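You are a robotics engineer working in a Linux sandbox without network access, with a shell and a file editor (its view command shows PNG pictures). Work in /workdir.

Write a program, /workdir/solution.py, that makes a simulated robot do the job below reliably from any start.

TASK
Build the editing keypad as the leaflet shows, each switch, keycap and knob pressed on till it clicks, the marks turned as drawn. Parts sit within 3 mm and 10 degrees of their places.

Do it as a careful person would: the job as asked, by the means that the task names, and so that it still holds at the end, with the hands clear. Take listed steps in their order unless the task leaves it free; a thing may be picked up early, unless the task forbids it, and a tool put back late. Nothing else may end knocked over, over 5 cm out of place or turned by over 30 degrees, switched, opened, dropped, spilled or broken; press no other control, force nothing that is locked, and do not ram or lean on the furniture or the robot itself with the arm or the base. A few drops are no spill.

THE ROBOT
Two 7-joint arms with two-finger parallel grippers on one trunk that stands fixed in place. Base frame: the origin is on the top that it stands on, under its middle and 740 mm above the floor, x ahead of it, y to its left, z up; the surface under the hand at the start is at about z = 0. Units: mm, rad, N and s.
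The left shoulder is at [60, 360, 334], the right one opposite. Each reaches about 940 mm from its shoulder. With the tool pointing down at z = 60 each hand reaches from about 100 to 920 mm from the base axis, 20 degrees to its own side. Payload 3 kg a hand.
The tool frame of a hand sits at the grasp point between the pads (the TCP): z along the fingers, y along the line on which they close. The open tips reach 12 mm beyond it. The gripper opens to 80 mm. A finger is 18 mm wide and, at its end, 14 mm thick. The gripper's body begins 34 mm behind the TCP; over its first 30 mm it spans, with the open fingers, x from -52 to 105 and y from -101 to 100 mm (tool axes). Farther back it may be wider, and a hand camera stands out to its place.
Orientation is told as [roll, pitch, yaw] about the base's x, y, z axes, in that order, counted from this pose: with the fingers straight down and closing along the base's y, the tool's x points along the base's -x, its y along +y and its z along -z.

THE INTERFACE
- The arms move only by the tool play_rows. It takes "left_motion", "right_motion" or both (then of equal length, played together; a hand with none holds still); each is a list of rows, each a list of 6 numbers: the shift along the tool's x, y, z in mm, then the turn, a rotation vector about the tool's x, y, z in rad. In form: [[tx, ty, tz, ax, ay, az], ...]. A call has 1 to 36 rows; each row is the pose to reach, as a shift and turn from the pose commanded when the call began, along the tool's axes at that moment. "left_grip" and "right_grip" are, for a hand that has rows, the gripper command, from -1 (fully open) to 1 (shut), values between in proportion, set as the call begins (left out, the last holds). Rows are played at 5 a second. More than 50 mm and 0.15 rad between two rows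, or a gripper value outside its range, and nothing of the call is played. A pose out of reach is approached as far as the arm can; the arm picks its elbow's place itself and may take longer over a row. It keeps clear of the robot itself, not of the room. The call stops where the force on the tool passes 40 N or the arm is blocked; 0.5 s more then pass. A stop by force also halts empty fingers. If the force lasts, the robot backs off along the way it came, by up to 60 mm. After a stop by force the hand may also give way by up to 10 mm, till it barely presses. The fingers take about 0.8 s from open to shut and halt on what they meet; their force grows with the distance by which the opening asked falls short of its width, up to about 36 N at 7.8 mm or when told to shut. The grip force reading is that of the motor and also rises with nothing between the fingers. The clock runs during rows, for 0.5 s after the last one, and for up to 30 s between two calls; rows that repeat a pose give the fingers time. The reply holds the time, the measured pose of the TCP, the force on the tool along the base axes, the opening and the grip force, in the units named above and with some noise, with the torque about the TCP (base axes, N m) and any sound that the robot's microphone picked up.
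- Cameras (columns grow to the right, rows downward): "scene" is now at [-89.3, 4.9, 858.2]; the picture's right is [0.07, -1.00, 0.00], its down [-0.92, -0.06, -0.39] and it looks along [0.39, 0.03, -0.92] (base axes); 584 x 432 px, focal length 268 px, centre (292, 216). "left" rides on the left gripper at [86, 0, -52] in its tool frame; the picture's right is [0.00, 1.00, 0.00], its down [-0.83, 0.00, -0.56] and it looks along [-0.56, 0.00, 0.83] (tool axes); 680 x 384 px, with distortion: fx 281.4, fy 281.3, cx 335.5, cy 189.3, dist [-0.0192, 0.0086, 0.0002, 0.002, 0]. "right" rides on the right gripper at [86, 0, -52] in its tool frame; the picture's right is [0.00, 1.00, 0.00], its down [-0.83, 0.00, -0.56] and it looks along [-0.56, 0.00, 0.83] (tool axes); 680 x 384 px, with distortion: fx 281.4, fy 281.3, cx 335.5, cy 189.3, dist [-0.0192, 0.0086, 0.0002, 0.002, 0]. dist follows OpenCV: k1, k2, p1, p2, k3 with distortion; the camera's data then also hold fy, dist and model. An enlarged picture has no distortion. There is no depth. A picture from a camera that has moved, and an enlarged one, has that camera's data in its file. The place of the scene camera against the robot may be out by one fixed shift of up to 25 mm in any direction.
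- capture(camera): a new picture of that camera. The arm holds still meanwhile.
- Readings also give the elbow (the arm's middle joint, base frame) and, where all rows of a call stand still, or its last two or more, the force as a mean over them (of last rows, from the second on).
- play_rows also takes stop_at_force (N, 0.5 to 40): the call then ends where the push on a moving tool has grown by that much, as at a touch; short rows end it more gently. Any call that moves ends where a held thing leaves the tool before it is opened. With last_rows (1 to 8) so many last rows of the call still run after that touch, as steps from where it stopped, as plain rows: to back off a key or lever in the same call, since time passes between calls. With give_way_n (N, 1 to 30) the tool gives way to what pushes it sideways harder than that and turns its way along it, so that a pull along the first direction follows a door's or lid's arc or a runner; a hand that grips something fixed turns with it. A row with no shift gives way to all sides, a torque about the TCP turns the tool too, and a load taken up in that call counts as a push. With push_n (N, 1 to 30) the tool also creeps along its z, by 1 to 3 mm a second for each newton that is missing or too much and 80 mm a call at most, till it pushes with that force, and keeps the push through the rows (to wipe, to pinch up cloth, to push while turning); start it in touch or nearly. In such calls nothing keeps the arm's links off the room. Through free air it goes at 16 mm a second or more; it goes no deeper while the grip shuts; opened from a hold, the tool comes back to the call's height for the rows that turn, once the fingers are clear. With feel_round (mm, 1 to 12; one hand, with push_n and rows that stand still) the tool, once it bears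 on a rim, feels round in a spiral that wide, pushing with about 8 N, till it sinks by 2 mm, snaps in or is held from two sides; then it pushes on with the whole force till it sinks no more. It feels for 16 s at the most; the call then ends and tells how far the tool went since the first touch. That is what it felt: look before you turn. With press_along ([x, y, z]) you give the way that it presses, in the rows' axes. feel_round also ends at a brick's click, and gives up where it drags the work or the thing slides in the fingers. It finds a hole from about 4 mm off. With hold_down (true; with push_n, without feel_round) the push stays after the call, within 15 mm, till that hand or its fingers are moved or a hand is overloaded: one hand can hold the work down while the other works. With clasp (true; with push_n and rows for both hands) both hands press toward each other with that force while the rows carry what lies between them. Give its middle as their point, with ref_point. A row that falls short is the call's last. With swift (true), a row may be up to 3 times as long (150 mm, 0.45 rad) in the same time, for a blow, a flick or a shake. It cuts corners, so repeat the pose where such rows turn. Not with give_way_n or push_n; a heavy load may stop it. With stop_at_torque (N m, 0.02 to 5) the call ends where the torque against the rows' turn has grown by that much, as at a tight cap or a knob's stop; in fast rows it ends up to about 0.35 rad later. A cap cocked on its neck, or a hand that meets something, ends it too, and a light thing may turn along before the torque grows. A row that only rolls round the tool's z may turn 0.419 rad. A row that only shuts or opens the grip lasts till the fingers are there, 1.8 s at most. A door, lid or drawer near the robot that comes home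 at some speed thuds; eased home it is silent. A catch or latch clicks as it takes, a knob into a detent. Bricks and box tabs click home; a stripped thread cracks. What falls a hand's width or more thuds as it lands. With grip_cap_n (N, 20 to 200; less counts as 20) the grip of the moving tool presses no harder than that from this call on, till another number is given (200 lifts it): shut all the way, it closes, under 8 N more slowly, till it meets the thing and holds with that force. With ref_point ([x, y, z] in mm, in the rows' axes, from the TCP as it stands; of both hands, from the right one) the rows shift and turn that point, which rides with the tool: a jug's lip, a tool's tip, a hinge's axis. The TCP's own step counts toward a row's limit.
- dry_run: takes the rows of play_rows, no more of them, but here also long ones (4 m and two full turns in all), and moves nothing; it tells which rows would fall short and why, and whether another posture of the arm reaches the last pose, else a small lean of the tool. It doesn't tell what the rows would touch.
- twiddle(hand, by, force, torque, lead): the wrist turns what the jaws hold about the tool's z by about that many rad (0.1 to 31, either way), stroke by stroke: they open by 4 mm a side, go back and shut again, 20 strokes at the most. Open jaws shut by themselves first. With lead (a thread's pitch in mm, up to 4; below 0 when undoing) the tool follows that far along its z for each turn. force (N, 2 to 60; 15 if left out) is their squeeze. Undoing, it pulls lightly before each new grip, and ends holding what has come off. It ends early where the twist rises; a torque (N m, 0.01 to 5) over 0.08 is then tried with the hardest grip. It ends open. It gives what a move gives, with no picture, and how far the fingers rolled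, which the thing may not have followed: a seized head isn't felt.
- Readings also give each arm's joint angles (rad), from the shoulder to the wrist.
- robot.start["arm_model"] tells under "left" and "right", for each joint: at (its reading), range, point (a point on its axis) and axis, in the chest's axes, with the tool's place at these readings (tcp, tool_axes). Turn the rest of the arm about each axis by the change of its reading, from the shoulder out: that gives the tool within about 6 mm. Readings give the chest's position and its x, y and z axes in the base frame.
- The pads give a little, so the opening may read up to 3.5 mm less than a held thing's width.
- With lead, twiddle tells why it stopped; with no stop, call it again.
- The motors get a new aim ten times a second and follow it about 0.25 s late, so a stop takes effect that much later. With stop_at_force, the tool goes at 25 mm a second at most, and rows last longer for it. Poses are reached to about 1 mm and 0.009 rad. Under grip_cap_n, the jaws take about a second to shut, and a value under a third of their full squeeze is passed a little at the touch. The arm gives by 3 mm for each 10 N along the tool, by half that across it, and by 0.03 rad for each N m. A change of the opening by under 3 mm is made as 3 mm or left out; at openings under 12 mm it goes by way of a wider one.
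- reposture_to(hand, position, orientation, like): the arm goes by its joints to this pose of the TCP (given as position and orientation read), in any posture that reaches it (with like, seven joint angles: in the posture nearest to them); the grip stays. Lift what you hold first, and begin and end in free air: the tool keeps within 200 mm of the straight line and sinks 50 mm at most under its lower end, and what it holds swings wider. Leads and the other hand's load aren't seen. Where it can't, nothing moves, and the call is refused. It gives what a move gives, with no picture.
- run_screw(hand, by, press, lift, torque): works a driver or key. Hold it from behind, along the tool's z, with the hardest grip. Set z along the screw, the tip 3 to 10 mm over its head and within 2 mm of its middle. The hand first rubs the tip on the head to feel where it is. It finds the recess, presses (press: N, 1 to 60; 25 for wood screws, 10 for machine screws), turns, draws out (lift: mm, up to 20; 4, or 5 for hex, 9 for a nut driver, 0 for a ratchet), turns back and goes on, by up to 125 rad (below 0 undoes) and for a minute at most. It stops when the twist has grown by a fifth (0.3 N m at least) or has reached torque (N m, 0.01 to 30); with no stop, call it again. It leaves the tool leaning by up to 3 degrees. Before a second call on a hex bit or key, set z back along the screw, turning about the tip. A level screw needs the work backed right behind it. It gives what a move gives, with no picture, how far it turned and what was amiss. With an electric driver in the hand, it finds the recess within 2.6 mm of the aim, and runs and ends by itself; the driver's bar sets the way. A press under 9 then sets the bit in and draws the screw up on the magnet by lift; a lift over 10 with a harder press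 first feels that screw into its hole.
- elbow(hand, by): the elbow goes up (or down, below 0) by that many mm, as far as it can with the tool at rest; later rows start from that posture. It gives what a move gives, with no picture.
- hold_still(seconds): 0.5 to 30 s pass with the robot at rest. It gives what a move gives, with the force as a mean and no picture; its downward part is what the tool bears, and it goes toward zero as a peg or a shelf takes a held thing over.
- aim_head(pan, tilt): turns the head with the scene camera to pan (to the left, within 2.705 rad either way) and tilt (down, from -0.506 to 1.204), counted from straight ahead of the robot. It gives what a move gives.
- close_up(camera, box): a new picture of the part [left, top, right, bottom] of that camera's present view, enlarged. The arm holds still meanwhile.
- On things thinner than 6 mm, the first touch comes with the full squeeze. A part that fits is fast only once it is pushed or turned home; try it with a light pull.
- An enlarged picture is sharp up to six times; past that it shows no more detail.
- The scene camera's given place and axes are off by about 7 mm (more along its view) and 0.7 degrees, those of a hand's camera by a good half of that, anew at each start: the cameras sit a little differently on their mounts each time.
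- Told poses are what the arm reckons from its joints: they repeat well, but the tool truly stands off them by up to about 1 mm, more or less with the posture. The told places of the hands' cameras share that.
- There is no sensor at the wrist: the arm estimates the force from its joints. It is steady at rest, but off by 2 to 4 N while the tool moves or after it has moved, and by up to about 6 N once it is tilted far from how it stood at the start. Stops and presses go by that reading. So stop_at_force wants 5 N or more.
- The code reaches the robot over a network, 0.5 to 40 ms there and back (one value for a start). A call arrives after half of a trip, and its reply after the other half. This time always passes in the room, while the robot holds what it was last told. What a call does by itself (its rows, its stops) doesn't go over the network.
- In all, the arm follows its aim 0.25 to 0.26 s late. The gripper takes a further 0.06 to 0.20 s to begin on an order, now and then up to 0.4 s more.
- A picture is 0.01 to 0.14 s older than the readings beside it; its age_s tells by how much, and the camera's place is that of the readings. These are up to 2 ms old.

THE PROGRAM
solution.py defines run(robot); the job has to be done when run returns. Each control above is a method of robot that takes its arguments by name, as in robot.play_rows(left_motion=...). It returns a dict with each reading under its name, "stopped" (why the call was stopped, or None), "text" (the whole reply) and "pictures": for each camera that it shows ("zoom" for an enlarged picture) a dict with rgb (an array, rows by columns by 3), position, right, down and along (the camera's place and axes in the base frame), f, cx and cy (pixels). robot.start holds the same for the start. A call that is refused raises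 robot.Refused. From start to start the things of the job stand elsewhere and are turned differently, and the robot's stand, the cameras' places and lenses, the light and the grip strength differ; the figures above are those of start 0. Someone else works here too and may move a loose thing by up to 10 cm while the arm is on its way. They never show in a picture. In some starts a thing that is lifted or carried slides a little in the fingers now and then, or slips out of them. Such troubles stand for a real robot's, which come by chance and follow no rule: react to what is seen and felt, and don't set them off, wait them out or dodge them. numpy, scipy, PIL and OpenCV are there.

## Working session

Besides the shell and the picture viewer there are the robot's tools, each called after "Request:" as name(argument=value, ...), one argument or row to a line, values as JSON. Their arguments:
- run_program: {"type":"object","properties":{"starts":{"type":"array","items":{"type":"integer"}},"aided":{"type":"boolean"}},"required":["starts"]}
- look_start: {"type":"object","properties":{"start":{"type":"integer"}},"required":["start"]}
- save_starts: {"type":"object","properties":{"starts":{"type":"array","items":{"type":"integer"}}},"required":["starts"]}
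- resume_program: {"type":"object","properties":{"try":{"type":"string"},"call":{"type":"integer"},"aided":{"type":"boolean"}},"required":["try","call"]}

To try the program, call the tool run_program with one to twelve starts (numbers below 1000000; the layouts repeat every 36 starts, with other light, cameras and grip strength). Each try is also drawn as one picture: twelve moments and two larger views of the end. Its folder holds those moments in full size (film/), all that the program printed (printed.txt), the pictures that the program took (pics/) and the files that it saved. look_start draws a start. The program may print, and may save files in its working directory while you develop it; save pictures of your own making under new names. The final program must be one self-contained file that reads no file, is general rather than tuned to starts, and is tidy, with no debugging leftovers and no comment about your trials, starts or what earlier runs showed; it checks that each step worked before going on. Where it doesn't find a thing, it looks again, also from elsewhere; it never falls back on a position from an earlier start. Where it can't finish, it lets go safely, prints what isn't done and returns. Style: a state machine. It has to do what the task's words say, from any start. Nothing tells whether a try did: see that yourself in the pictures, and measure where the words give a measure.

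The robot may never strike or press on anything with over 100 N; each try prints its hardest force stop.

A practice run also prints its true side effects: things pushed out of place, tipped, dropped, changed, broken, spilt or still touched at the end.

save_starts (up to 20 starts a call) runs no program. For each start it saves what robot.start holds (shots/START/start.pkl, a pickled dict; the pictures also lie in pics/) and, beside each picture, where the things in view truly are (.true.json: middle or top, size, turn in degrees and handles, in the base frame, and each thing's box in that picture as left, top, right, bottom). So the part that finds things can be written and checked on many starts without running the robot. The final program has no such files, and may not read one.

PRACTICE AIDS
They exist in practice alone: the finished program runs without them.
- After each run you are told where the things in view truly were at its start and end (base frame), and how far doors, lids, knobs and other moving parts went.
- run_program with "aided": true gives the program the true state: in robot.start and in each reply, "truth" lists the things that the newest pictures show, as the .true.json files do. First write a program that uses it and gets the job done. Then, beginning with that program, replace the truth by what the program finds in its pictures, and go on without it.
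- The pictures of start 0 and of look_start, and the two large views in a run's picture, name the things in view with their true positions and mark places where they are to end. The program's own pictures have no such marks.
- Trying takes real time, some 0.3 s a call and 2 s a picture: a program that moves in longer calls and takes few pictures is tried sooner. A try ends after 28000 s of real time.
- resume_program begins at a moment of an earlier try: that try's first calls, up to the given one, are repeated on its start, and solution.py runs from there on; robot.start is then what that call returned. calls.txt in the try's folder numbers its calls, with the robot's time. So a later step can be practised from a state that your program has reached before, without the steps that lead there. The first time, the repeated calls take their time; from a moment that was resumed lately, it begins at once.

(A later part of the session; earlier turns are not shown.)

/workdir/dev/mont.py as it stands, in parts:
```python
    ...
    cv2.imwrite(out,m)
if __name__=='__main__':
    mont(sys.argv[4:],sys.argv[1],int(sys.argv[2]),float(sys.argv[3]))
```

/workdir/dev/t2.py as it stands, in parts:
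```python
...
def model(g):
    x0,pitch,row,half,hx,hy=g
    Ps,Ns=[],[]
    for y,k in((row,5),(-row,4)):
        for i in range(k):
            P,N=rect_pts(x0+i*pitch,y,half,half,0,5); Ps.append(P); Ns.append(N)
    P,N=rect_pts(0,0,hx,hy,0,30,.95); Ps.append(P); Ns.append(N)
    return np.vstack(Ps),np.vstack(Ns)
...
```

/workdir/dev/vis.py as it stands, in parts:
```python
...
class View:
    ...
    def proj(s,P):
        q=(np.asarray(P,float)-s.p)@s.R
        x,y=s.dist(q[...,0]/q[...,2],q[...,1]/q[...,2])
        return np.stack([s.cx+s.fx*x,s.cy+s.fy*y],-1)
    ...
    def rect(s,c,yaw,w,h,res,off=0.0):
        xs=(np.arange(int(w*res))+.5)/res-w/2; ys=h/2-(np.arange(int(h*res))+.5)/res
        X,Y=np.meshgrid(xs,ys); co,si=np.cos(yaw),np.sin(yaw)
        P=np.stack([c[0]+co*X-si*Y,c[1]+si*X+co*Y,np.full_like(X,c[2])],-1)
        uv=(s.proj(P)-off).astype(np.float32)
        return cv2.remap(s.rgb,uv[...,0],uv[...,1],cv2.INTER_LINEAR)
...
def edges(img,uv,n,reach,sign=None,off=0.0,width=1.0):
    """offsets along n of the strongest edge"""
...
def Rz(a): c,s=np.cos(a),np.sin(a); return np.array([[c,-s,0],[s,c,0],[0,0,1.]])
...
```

View /tmp/m.png

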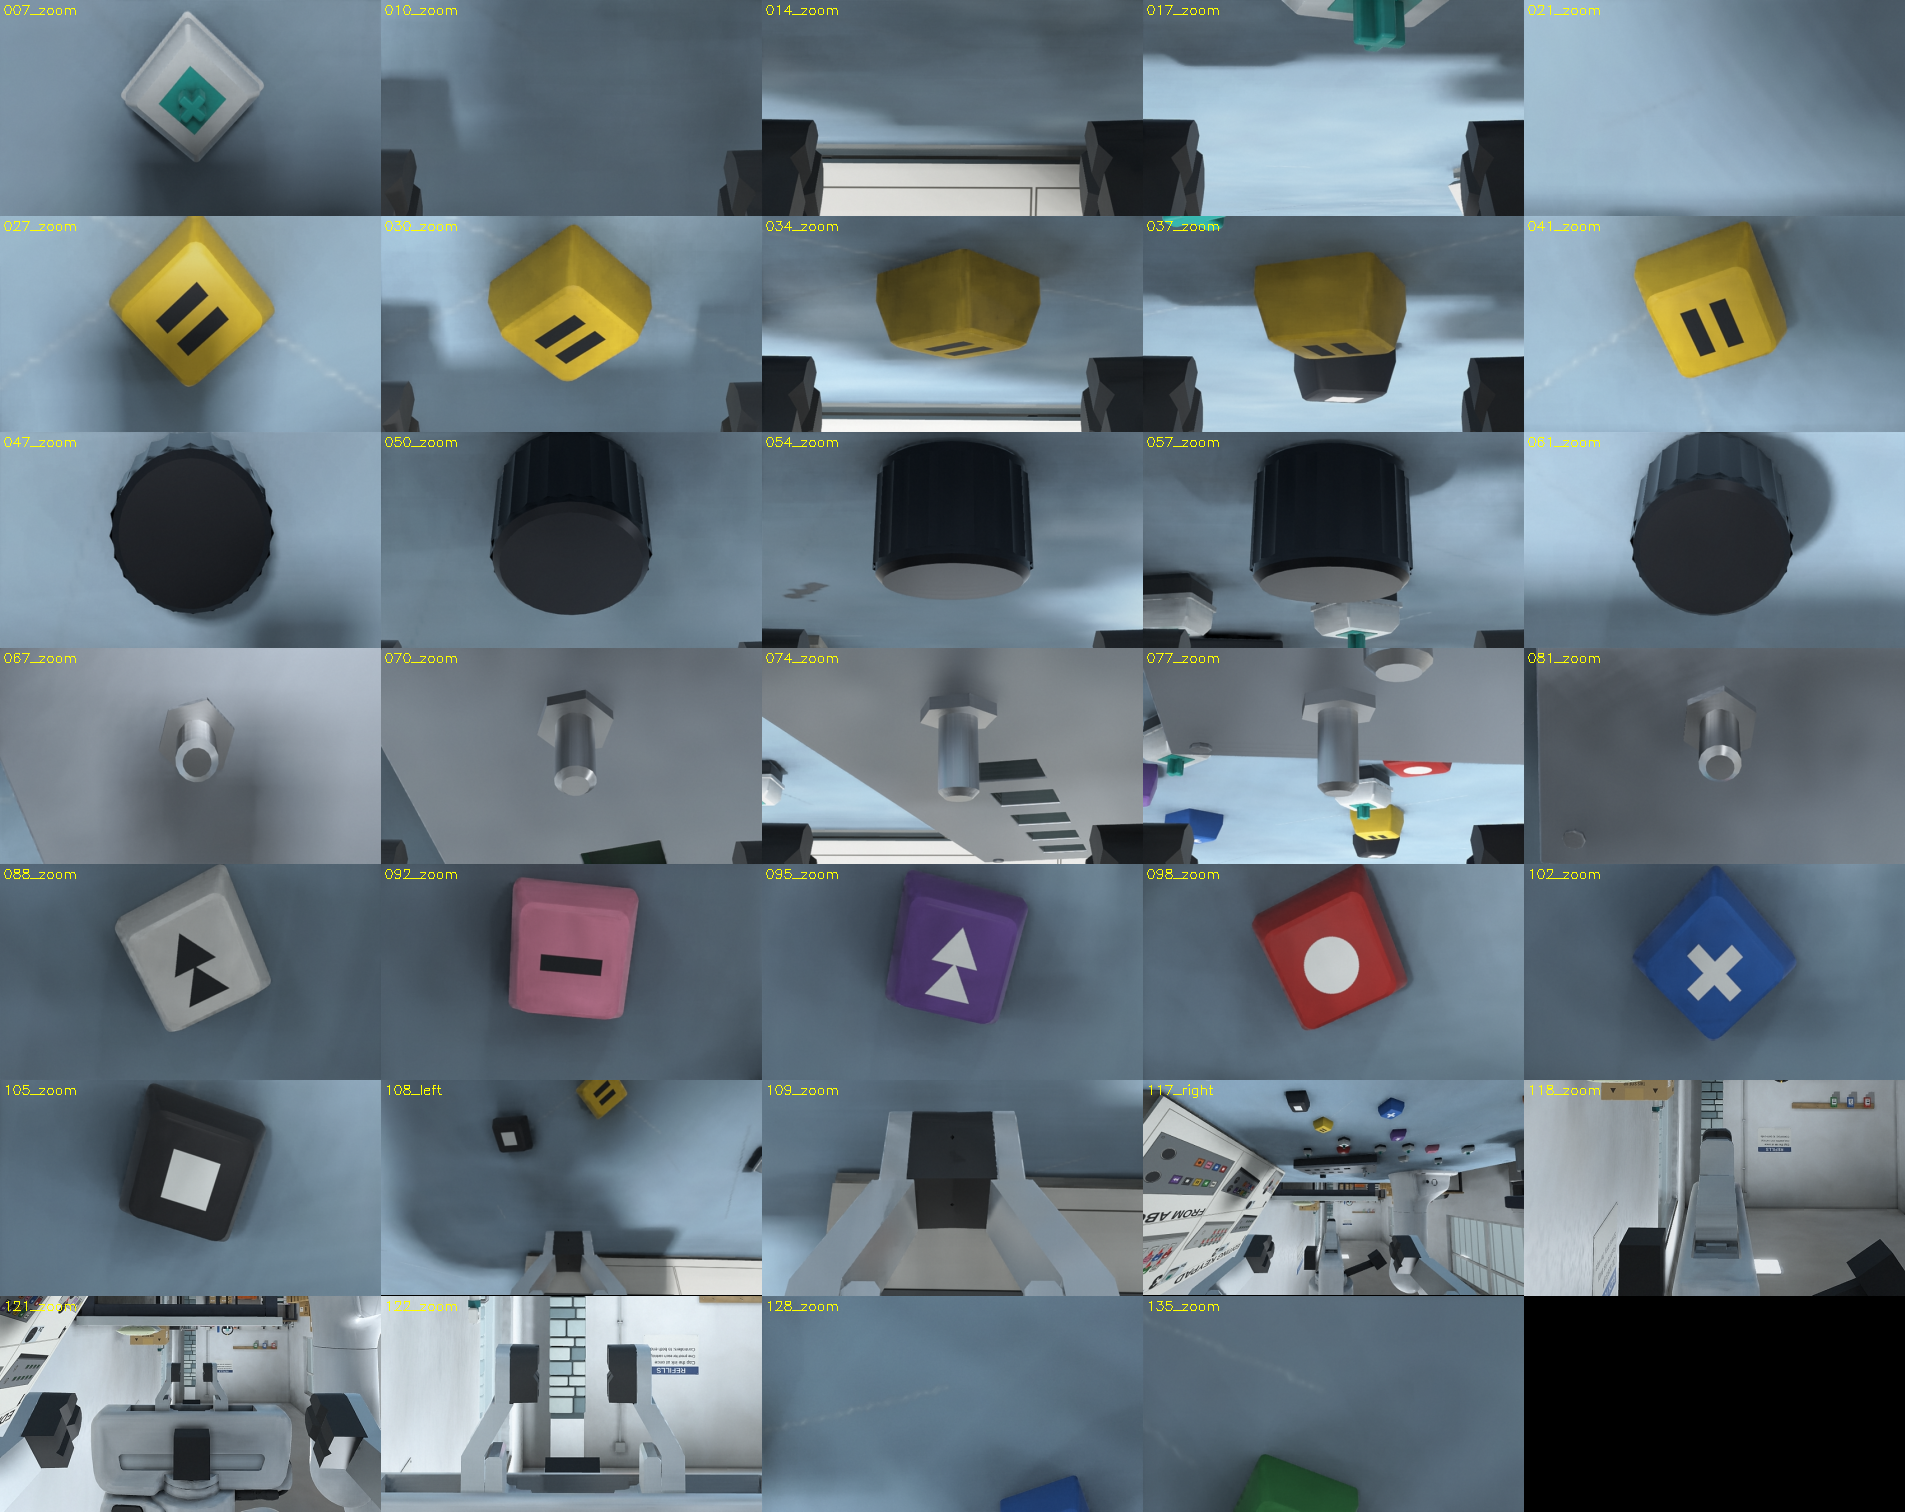

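```bash
cd /workdir; cat >> dev/vis.py <<'EOF'
import json
def load_pic(f):
    d=json.load(open(f[:-4]+'.json')); d={k:(np.array(v) if isinstance(v,list) else v) for k,v in d.items()}
    d['rgb']=cv2.imread(f)[...,::-1].copy(); return d
def ring(h,r,z,n=4):
    P=[]
    for k in range(4):
        for a in np.linspace(0,np.pi/2,n):
            b=a+k*np.pi/2; c=np.array([np.sign(np.cos(k*np.pi/2+.7)),np.sign(np.sin(k*np.pi/2+.7))])*(h-r)
            P.append([c[0]+r*np.cos(b),c[1]+r*np.sin(b),z])
    return np.array(P)
def poly(im,uv,col,closed=True):
    cv2.polylines(im,[np.round((uv-.5)*16).astype(np.int32)],closed,col,1,cv2.LINE_AA,4)
EOF
cat > dev/t3.py <<'EOF'
import sys; sys.path.insert(0,'dev')
from vis import *; import pickle
np.set_printoptions(precision=3,suppress=True,linewidth=160)
fix=np.load('dev/cal0.npy')[:6]
D=pickle.load(open('runs/006_start0/parts.pkl','rb'))
# rectified tops
ims=[]
for name,P,yaw in [('yellow',(361,-44),42),('white',(189,116),-43),('pink',(172,44),-164),('purple',(258,-16),99),('red',(329,53),46),('blue',(292,-79),65),('black',(382,-91),94),('sw',(408,19),49)]:
    v=View(D[name][0],fix)
    ims.append(v.rect([P[0],P[1],10.5 if name!='sw' else 12],np.radians(yaw),22,22,20,.5))
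for f,P,yaw in [('runs/005_start0/pics/023_zoom.png',(329,53),46),('runs/005_start0/pics/023_zoom.png',(395,63),3)]:
    ims.append(View(load_pic(f),fix).rect([P[0],P[1],11],np.radians(yaw),22,22,20,.5))
v=View(load_pic('runs/005_start0/pics/059_right.png'));ims.append(v.rect([151,-242,10.5],np.radians(-49),30,30,440/30,.5));ims.append(v.rect([167,-96,10.5],np.radians(144),30,30,440/30,.5))
for im in ims[:10]:
    for k in range(0,441,20):
        im[min(k,439),::4]=(255,0,255); im[::4,min(k,439)]=(255,0,255)
cv2.imwrite('/tmp/m.png',np.vstack([np.hstack(ims[i*4:i*4+4]) for i in range(3)])[...,::-1])
EOF
python3 dev/t3.py
```

```text
(no output)
```

View /tmp/m.png

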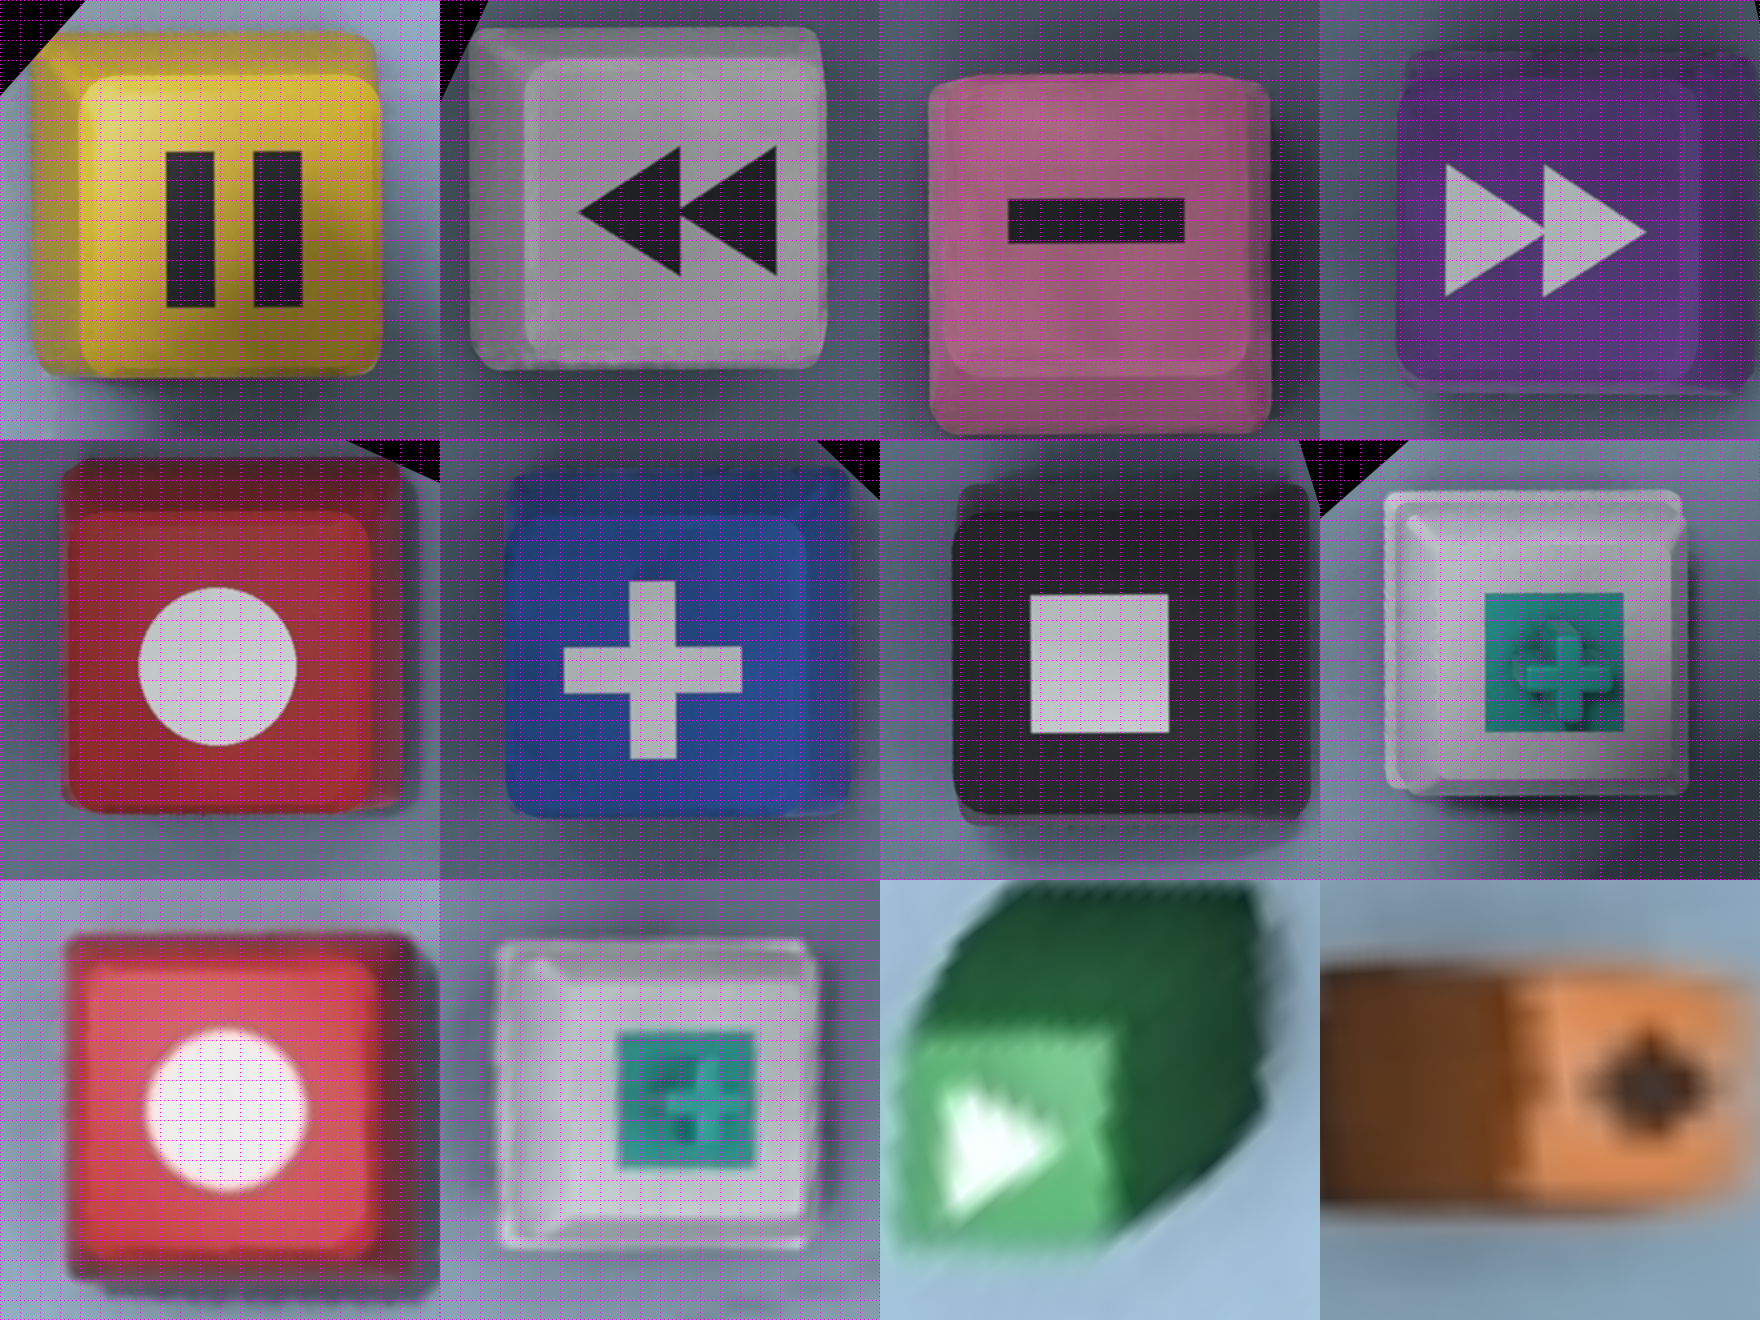

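```bash
cd /workdir; cat >> dev/vis.py <<'EOF'
def circle(r,z,n=24):
    a=np.arange(n)*2*np.pi/n; return np.stack([r*np.cos(a),r*np.sin(a),np.full(n,z)],1)
def box2(x0,x1,y0,y1): return [(x0,y0),(x1,y0),(x1,y1),(x0,y1)]
def hull_idx(uv): return cv2.convexHull(uv.astype(np.float32),returnPoints=False)[:,0]
def seg_samples(P,sp,margin=0.3):
    """closed polygon -> (segment index, fraction)"""
    out=[]
    for i in range(len(P)):
        L=np.linalg.norm(P[(i+1)%len(P)]-P[i])
        if L<2*margin+.1: continue
        n=max(1,int((L-2*margin)/sp))
        out+=[(i,(margin+(L-2*margin)*(k+.5)/n)/L) for k in range(n)]
    return np.array([o[0] for o in out]),np.array([o[1] for o in out])
EOF
cat > dev/t4.py <<'EOF'
import sys; sys.path.insert(0,'dev')
from vis import *; import pickle
from scipy.spatial import ConvexHull
np.set_printoptions(precision=3,suppress=True,linewidth=160)
fix=np.load('dev/cal0.npy')[:6]
D=pickle.load(open('runs/006_start0/parts.pkl','rb'))
def blocked(c,P,solid):
    E=ConvexHull(solid).equations; a=E[:,:3]@c+E[:,3]+0.08; b=(P-c)@E[:,:3].T
    with np.errstate(divide='ignore',invalid='ignore'): t=-a/b
    lo=np.where(b<0,t,-np.inf).max(1); hi=np.where(b>0,t,np.inf).min(1)
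    return (lo<hi)&(lo<1)
def fit(views,model,g,poses,reaches,free_g,share=True,tag=''):
    g=np.array(g,float); poses=np.array(poses,float); ng=len(g)
    def shapes(g,q):
        S,M=model(g); R=Rz(q[3]); return [s@R.T+q[:3] for s in S],[m@R.T+q[:3] for m in M]
    for reach in reaches:
        obs=[]
        for v,q in zip(views,poses):
            S,M=shapes(g,q); img=v.rgb.astype(np.float32); sc=v.fx/((q[:3]-v.p)@v.R[:,2]); ob=[]
            for k,s in enumerate(S+M):
                idx=hull_idx(v.proj(s)) if k<len(S) else np.arange(len(s))
                i,f=seg_samples(s[idx],0.5); a,b=idx[i],idx[(i+1)%len(idx)]
                P=s[a]+(s[b]-s[a])*f[:,None]; t=v.proj(s[b])-v.proj(s[a]); t/=np.linalg.norm(t,axis=1)[:,None]; n=np.stack([t[:,1],-t[:,0]],1)
                uv=v.proj(P); d,st=edges(img,uv,n,max(2,round(reach*sc)),off=.5); ok=st>1.0
                for j,s2 in enumerate(S):
                    if j!=k: ok&=~blocked(v.p,P,s2)
                ob.append((k,a[ok],b[ok],f[ok],(uv+d[:,None]*n)[ok],n[ok],np.minimum(st[ok]/6,1)))
            obs.append((ob,sc))
        g0=g.copy(); p0=poses.copy()
        def res(x):
            G=x[:ng]; Q=x[ng:].reshape(-1,4); r=[(G-g0)*np.where(free_g,.3,100),(Q-p0).ravel()*.05]
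            if share: r.append(((Q-Q.mean(0))*[2,2,2,200]).ravel())
            for v,q,(ob,sc) in zip(views,Q,obs):
                S,M=shapes(G,q); A=S+M
                for k,a,b,f,t,n,w in ob:
                    r.append(((v.proj(A[k][a]+(A[k][b]-A[k][a])*f[:,None])-t)*n).sum(1)/sc*w)
            return np.concatenate(r)
        o=least_squares(res,np.r_[g,poses.ravel()],loss='cauchy',f_scale=reach/5,max_nfev=12)
        g=o.x[:ng]; poses=o.x[ng:].reshape(-1,4)
        print(tag,reach,g,np.median(np.abs(o.fun)))
    print(poses*[1,1,1,57.3])
    ims=[]
    for v,q in zip(views,poses):
        im=v.rgb.copy(); S,M=shapes(g,q)
        for s in S: uv=v.proj(s); poly(im,uv[hull_idx(uv)],(255,0,0))
        for m in M: poly(im,v.proj(m),(255,0,255))
        ims.append(im[:384,90:590])
    return ims
def cap(g):
    hb,rb,ht,rt,zt,hc,zc,x0,x1,y=g
    S=[np.vstack([ring(hb,rb,0),ring(ht,rt,zt),ring(hc,rt*.8,zc)])]
    M=[np.array([(a,b,zc) for a,b in box2(s*x0,s*x1,-y,y)]) for s in(1,-1)]
    return S,M
def knob(g):
    rb,r,z0,z1,rt,zt=g
    return [np.vstack([circle(rb,0),circle(r,z0),circle(r,z1),circle(rt,zt)])],[circle(rt,zt)]
def sw(g):
    hb,zb,hf,zf,h0,h1,z1,h2,z2,hs,zs,a,w,hb0=g
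    S=[np.vstack([ring(hb0,.4,0,2),ring(hb,.4,0.8,2),ring(hb,.4,zb,2)]),np.vstack([ring(hf,.6,zb,2),ring(hf,.6,zf,2)]),np.vstack([ring(h0,.6,zf,2),ring(h1,.6,z1,2),ring(h2,.6,z2,2)]),
       np.array([(x,y,z) for x,y in box2(-a,a,-w,w) for z in(z2,zs)]),np.array([(y,x,z) for x,y in box2(-a,a,-w,w) for z in(z2,zs)])]
    return S,[np.array([(x,y,z2+.1) for x,y in box2(-hs,hs,-hs,hs)])]
def shaft(g):
    r,z1,rt,zt,rn,zn=g
    return [np.vstack([circle(r,zn),circle(r,z1),circle(rt,zt)]),np.vstack([circle(rn,0,6),circle(rn,zn,6)])],[circle(rt,zt)]
if __name__=='__main__':
    ims=[]
    V=[View(p,fix) for p in D['yellow']]
    ims+=fit(V,cap,[9,1.5,7.6,1.8,9.8,7,10.5,1,3.5,4],[[361.6,-43.8,0,np.radians(42)]]*5,[1.5,1,.6,.4,.3],np.ones(10,bool),tag='cap')[:4]
    V=[View(p,fix) for p in D['knob']]
    ims+=fit(V,knob,[10,11,1,17,10,18],[[382.5,362.5,0,0]]*5,[1.5,1,.6,.4,.3],np.ones(6,bool),tag='knob')[:4]
    V=[View(load_pic(f'runs/004_start0/pics/0{k}_zoom.png'),fix) for k in(18,24)]+[View(D['sw'][0],fix)]
    ims+=fit(V,sw,[7,5,7.8,6,7.3,7,10,6,12,3.5,16,2.2,.62,6.5],[[408.5,19.5,0,np.radians(49)]]*3,[1.2,.8,.5,.4,.3],np.ones(14,bool),tag='sw')
    V=[View(load_pic(f'runs/004_start0/pics/0{k}_zoom.png'),fix) for k in(17,23)]
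    ims+=fit(V,sw,[7,5,7.8,6,7.3,7,10,6,12,3.5,16,2.2,.62,6.5],[[395.5,63.5,0,np.radians(3)]]*2,[1.2,.8,.5,.4,.3],np.ones(14,bool),tag='sw')
    V=[View(p,fix) for p in D['shaft']]
    c=np.array([335.7,165.6,24.4])+Rz(-2.88)@[68,22,0]
    ims+=fit(V,shaft,[3,13,2,14,5.5,2],[[*c,-2.88]]*5,[1.5,1,.6,.4,.3],np.ones(6,bool),tag='shaft')[:3]
    print(c)
    cv2.imwrite('/tmp/m.png',np.vstack([np.hstack(ims[i*4:i*4+4]) for i in range(4)])[...,::-1])
EOF
python3 dev/t4.py
```

```text
cap 1.5 [ 9.093 -0.408  7.591  0.778  9.683  6.47  10.732  0.973  3.343  3.842] 0.04383266953841747
cap 1 [ 9.807  0.744  7.508  0.785 10.009  5.958 10.826  0.97   3.349  3.848] 0.02360082179102252
cap 0.6 [ 9.333 -1.213  7.464  1.421  9.912  6.019 10.67   0.966  3.337  3.829] 0.019899785313612094
cap 0.4 [ 8.99  -1.329  7.365  1.562  9.742  5.844 10.383  0.967  3.341  3.832] 0.014644666512434604
cap 0.3 [ 8.973 -1.33   7.327  1.465  9.747  5.703 10.304  0.969  3.347  3.839] 0.01280437323731655
[[361.348 -43.696   1.369  42.153]
 [361.726 -43.718   1.353  42.15 ]
 [361.96  -44.092   1.401  42.15 ]
 [361.346 -43.69    1.12   42.147]
 [361.538 -43.447   1.462  42.143]]
knob 1.5 [10.364 11.389  1.229 15.63  10.308 17.427] 0.1270671383158357
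knob 1 [10.798 11.455  1.321 14.947 10.165 17.242] 0.06395993137732787
knob 0.6 [11.044 11.491  1.13  14.704 10.105 17.069] 0.035129976301785985
knob 0.4 [11.059 11.512  1.497 14.719 10.074 17.042] 0.021780831670356805
knob 0.3 [11.04  11.524  1.847 14.748 10.071 17.066] 0.020805481396848464
[[381.929 362.146   1.325   0.051]
 [382.202 362.36    1.36    0.049]
 [381.757 362.17    1.315   0.051]
 [381.864 362.046   1.038   0.05 ]
 [382.064 361.498   1.511   0.05 ]]
sw 1.2 [ 6.887  5.24   7.9    5.248  7.898  7.051 10.275  5.96  11.802  3.458 15.928  2.105  0.547  6.22 ] 0.029718111697358964
sw 0.8 [ 6.905  5.195  7.884  5.202  7.89   7.057 10.27   5.921 11.824  3.468 15.848  2.061  0.569  6.313] 0.021850570292789383
sw 0.5 [ 6.922  5.181  7.881  5.186  7.885  7.084 10.238  5.922 11.824  3.469 15.817  2.039  0.597  6.37 ] 0.014839970363840316
sw 0.4 [ 6.927  5.181  7.878  5.187  7.884  7.094 10.217  5.931 11.823  3.468 15.807  2.032  0.61   6.36 ] 0.013576046899795224
sw 0.3 [ 6.932  5.18   7.877  5.184  7.881  7.1   10.206  5.941 11.816  3.466 15.804  2.033  0.617  6.364] 0.012961089640088812
[[408.503  19.461   0.26   49.179]
 [408.493  19.328   0.536  49.182]
 [408.503  19.468   0.379  49.183]]
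sw 1.2 [ 6.94   5.766  7.898  5.784  7.9    7.212 10.411  5.999 12.351  3.46  16.098  2.145  0.669  5.467] 0.048986923911684244
sw 0.8 [ 6.935  4.605  7.915  4.604  7.916  6.99   9.943  5.87  11.247  3.473 14.971  2.086  0.682  8.188] 0.030934180629255147
sw 0.5 [ 7.016  4.574  7.93   4.54   7.931  7.048  9.684  5.891 11.168  3.47  14.9    2.082  0.689  8.137] 0.024873538687673013
sw 0.4 [ 6.652  4.593  7.931  4.5    7.934  7.049  9.609  5.899 11.118  3.467 14.898  2.079  0.681  8.153] 0.020627283408900854
sw 0.3 [ 6.645  4.643  7.932  4.48   7.937  7.049  9.581  5.904 11.089  3.466 14.898  2.076  0.677  8.163] 0.018646384622864446
[[395.507  63.174   1.286   3.385]
 [395.541  63.138   1.273   3.383]]Traceback (most recent call last):
  File "/workdir/dev/t4.py", line 77, in <module>
    ims+=fit(V,shaft,[3,13,2,14,5.5,2],[[*c,-2.88]]*5,[1.5,1,.6,.4,.3],np.ones(6,bool),tag='shaft')[:3]
         ~~~^^^^^^^^^^^^^^^^^^^^^^^^^^^^^^^^^^^^^^^^^^^^^^^^^^^^^^^^^^^^^^^^^^^^^^^^^^^^^^^^^^^^^^^
  File "/workdir/dev/t4.py", line 22, in fit
    i,f=seg_samples(s[idx],0.5); a,b=idx[i],idx[(i+1)%len(idx)]
                                     ~~~^^^
IndexError: arrays used as indices must be of integer (or boolean) type
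```

View /tmp/m.png

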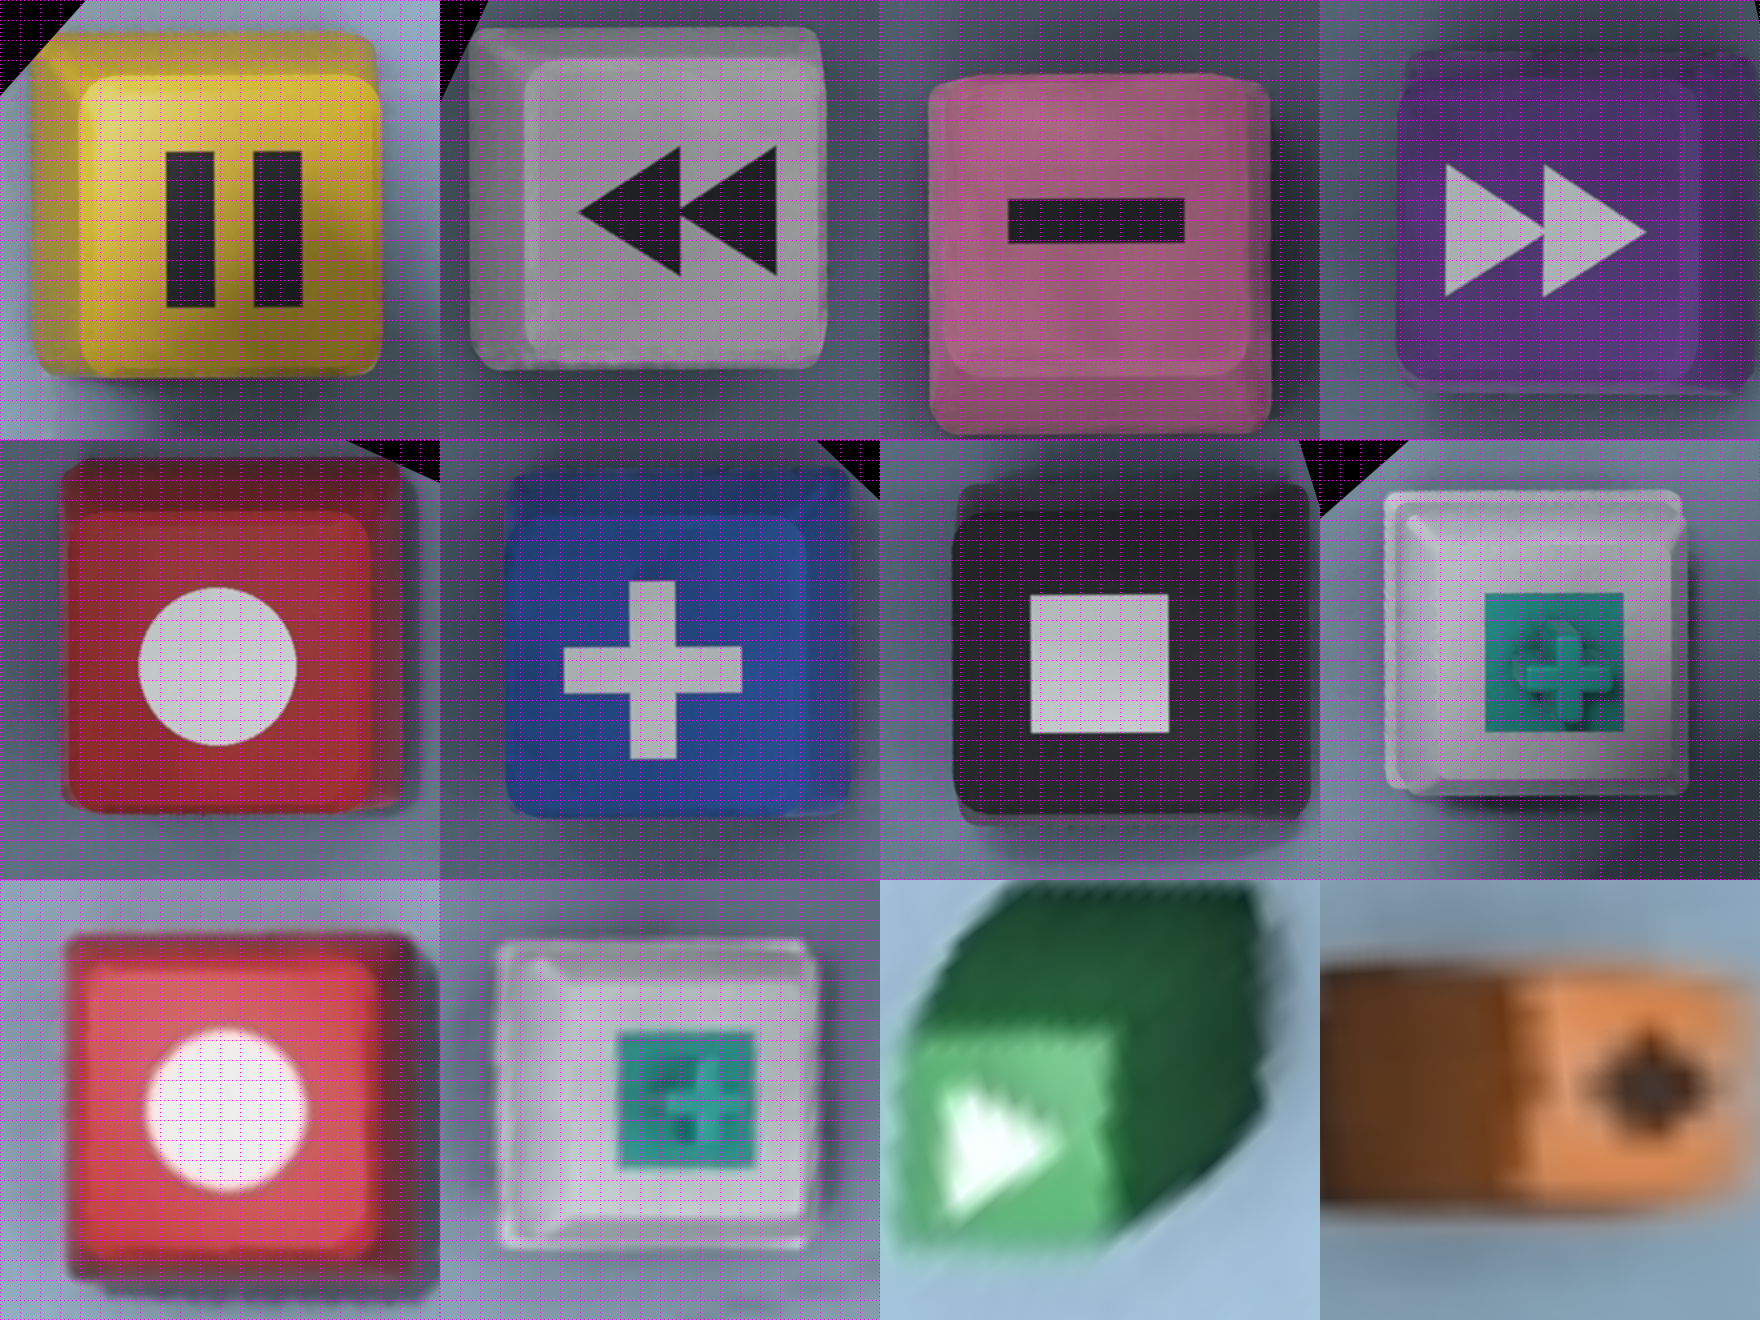

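```bash
cd /workdir; sed -i 's/return np.array(\[o\[0\] for o in out\]),/return np.array([o[0] for o in out],int),/; s/def seg_samples(P,sp,margin=0.3)/def seg_samples(P,sp,margin=0.2)/' dev/vis.py
sed -i 's/\[9,1.5,7.6,1.8,9.8,7,10.5,1,3.5,4\],\[\[361.6,-43.8,0,np.radians(42)\]\]\*5,\[1.5,1,.6,.4,.3\],np.ones(10,bool)/[9,1.5,7.4,1.8,9.7,6.5,10.4,1,3.35,3.84],[[361.6,-43.8,1.3,np.radians(42)]]*5,[.6,.4,.3],np.arange(10)!=1/; s/\[7,5,7.8,6,7.3,7,10,6,12,3.5,16,2.2,.62,6.5\]/[6.9,4.4,7.8,5.3,7.4,7,9.6,5.9,11.1,3.47,15,2.05,.62,6.5]/; s/19.5,0,np/19.5,1.2,np/; s/395.5,63.5,0,/395.5,63.2,1.2,/; s/\[1.2,.8,.5,.4,.3\]/[.5,.3,.25]/; s/\[10,11,1,17,10,18\],\[\[382.5,362.5,0,0\]\]\*5,\[1.5,1,.6,.4,.3\]/[11,11.5,1.2,15,10.1,17],[[382,362.1,1.3,0]]*5,[.8,.6,.4,.3]/' dev/t4.py; python3 dev/t4.py | grep -v '^\(cap\|knob\|sw\|shaft\) \(0.[4568]\|1\)'
```

```text
cap 0.3 [ 9.157  1.5    7.599  1.427  9.872  5.813 10.746  0.976  3.371  3.869] 0.010823408893815136
[[361.796 -43.881  -0.001  42.33 ]
 [361.861 -43.719   0.796  42.328]
 [361.178 -44.037   1.1    42.329]
 [361.373 -43.875   0.625  42.332]
 [361.721 -43.891   0.217  42.33 ]]
knob 0.3 [11.075 11.533  2.204 14.705 10.075 17.054] 0.02223108470855894
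[[381.959 362.158   1.222   0.838]
 [382.281 362.371   1.301   0.838]
 [381.828 362.16    1.306   0.838]
 [381.883 362.001   1.035   0.837]
 [382.096 361.301   1.23    0.837]]
sw 0.3 [ 6.931  5.368  7.902  5.934  7.351  7.268  9.935  5.957 11.993  3.474 15.983  2.036  0.612  5.652] 0.01755093026110039
sw 0.25 [ 6.937  5.368  7.903  5.926  7.35   7.263  9.947  5.959 11.99   3.473 15.985  2.036  0.615  6.063] 0.01645222985633764
[[408.596  19.44   -0.001  49.179]
 [408.583  19.301   0.331  49.18 ]
 [408.589  19.468  -0.165  49.184]]
sw 0.3 [ 6.949  4.474  7.871  5.541  7.867  7.078  9.566  5.914 11.127  3.463 14.946  2.08   0.692  6.719] 0.011401282910592322
sw 0.25 [ 6.954  4.51   7.874  5.578  7.871  7.084  9.581  5.927 11.148  3.461 14.976  2.08   0.692  6.667] 0.009984072087995757
[[395.456  63.181   1.25    3.296]
 [395.464  63.103   1.25    3.3  ]]
shaft 0.3 [ 3.014 13.215  2.006 14.235  5.744  2.21 ] 0.016881305151855486
[[ 275.898  126.988   24.511 -154.119]
 [ 276.108  126.884   24.519 -154.119]
 [ 276.042  126.575   24.699 -154.119]
 [ 276.037  126.895   24.326 -154.119]
 [ 276.121  127.121   24.515 -154.119]]
[275.703 126.762  24.4  ]
```

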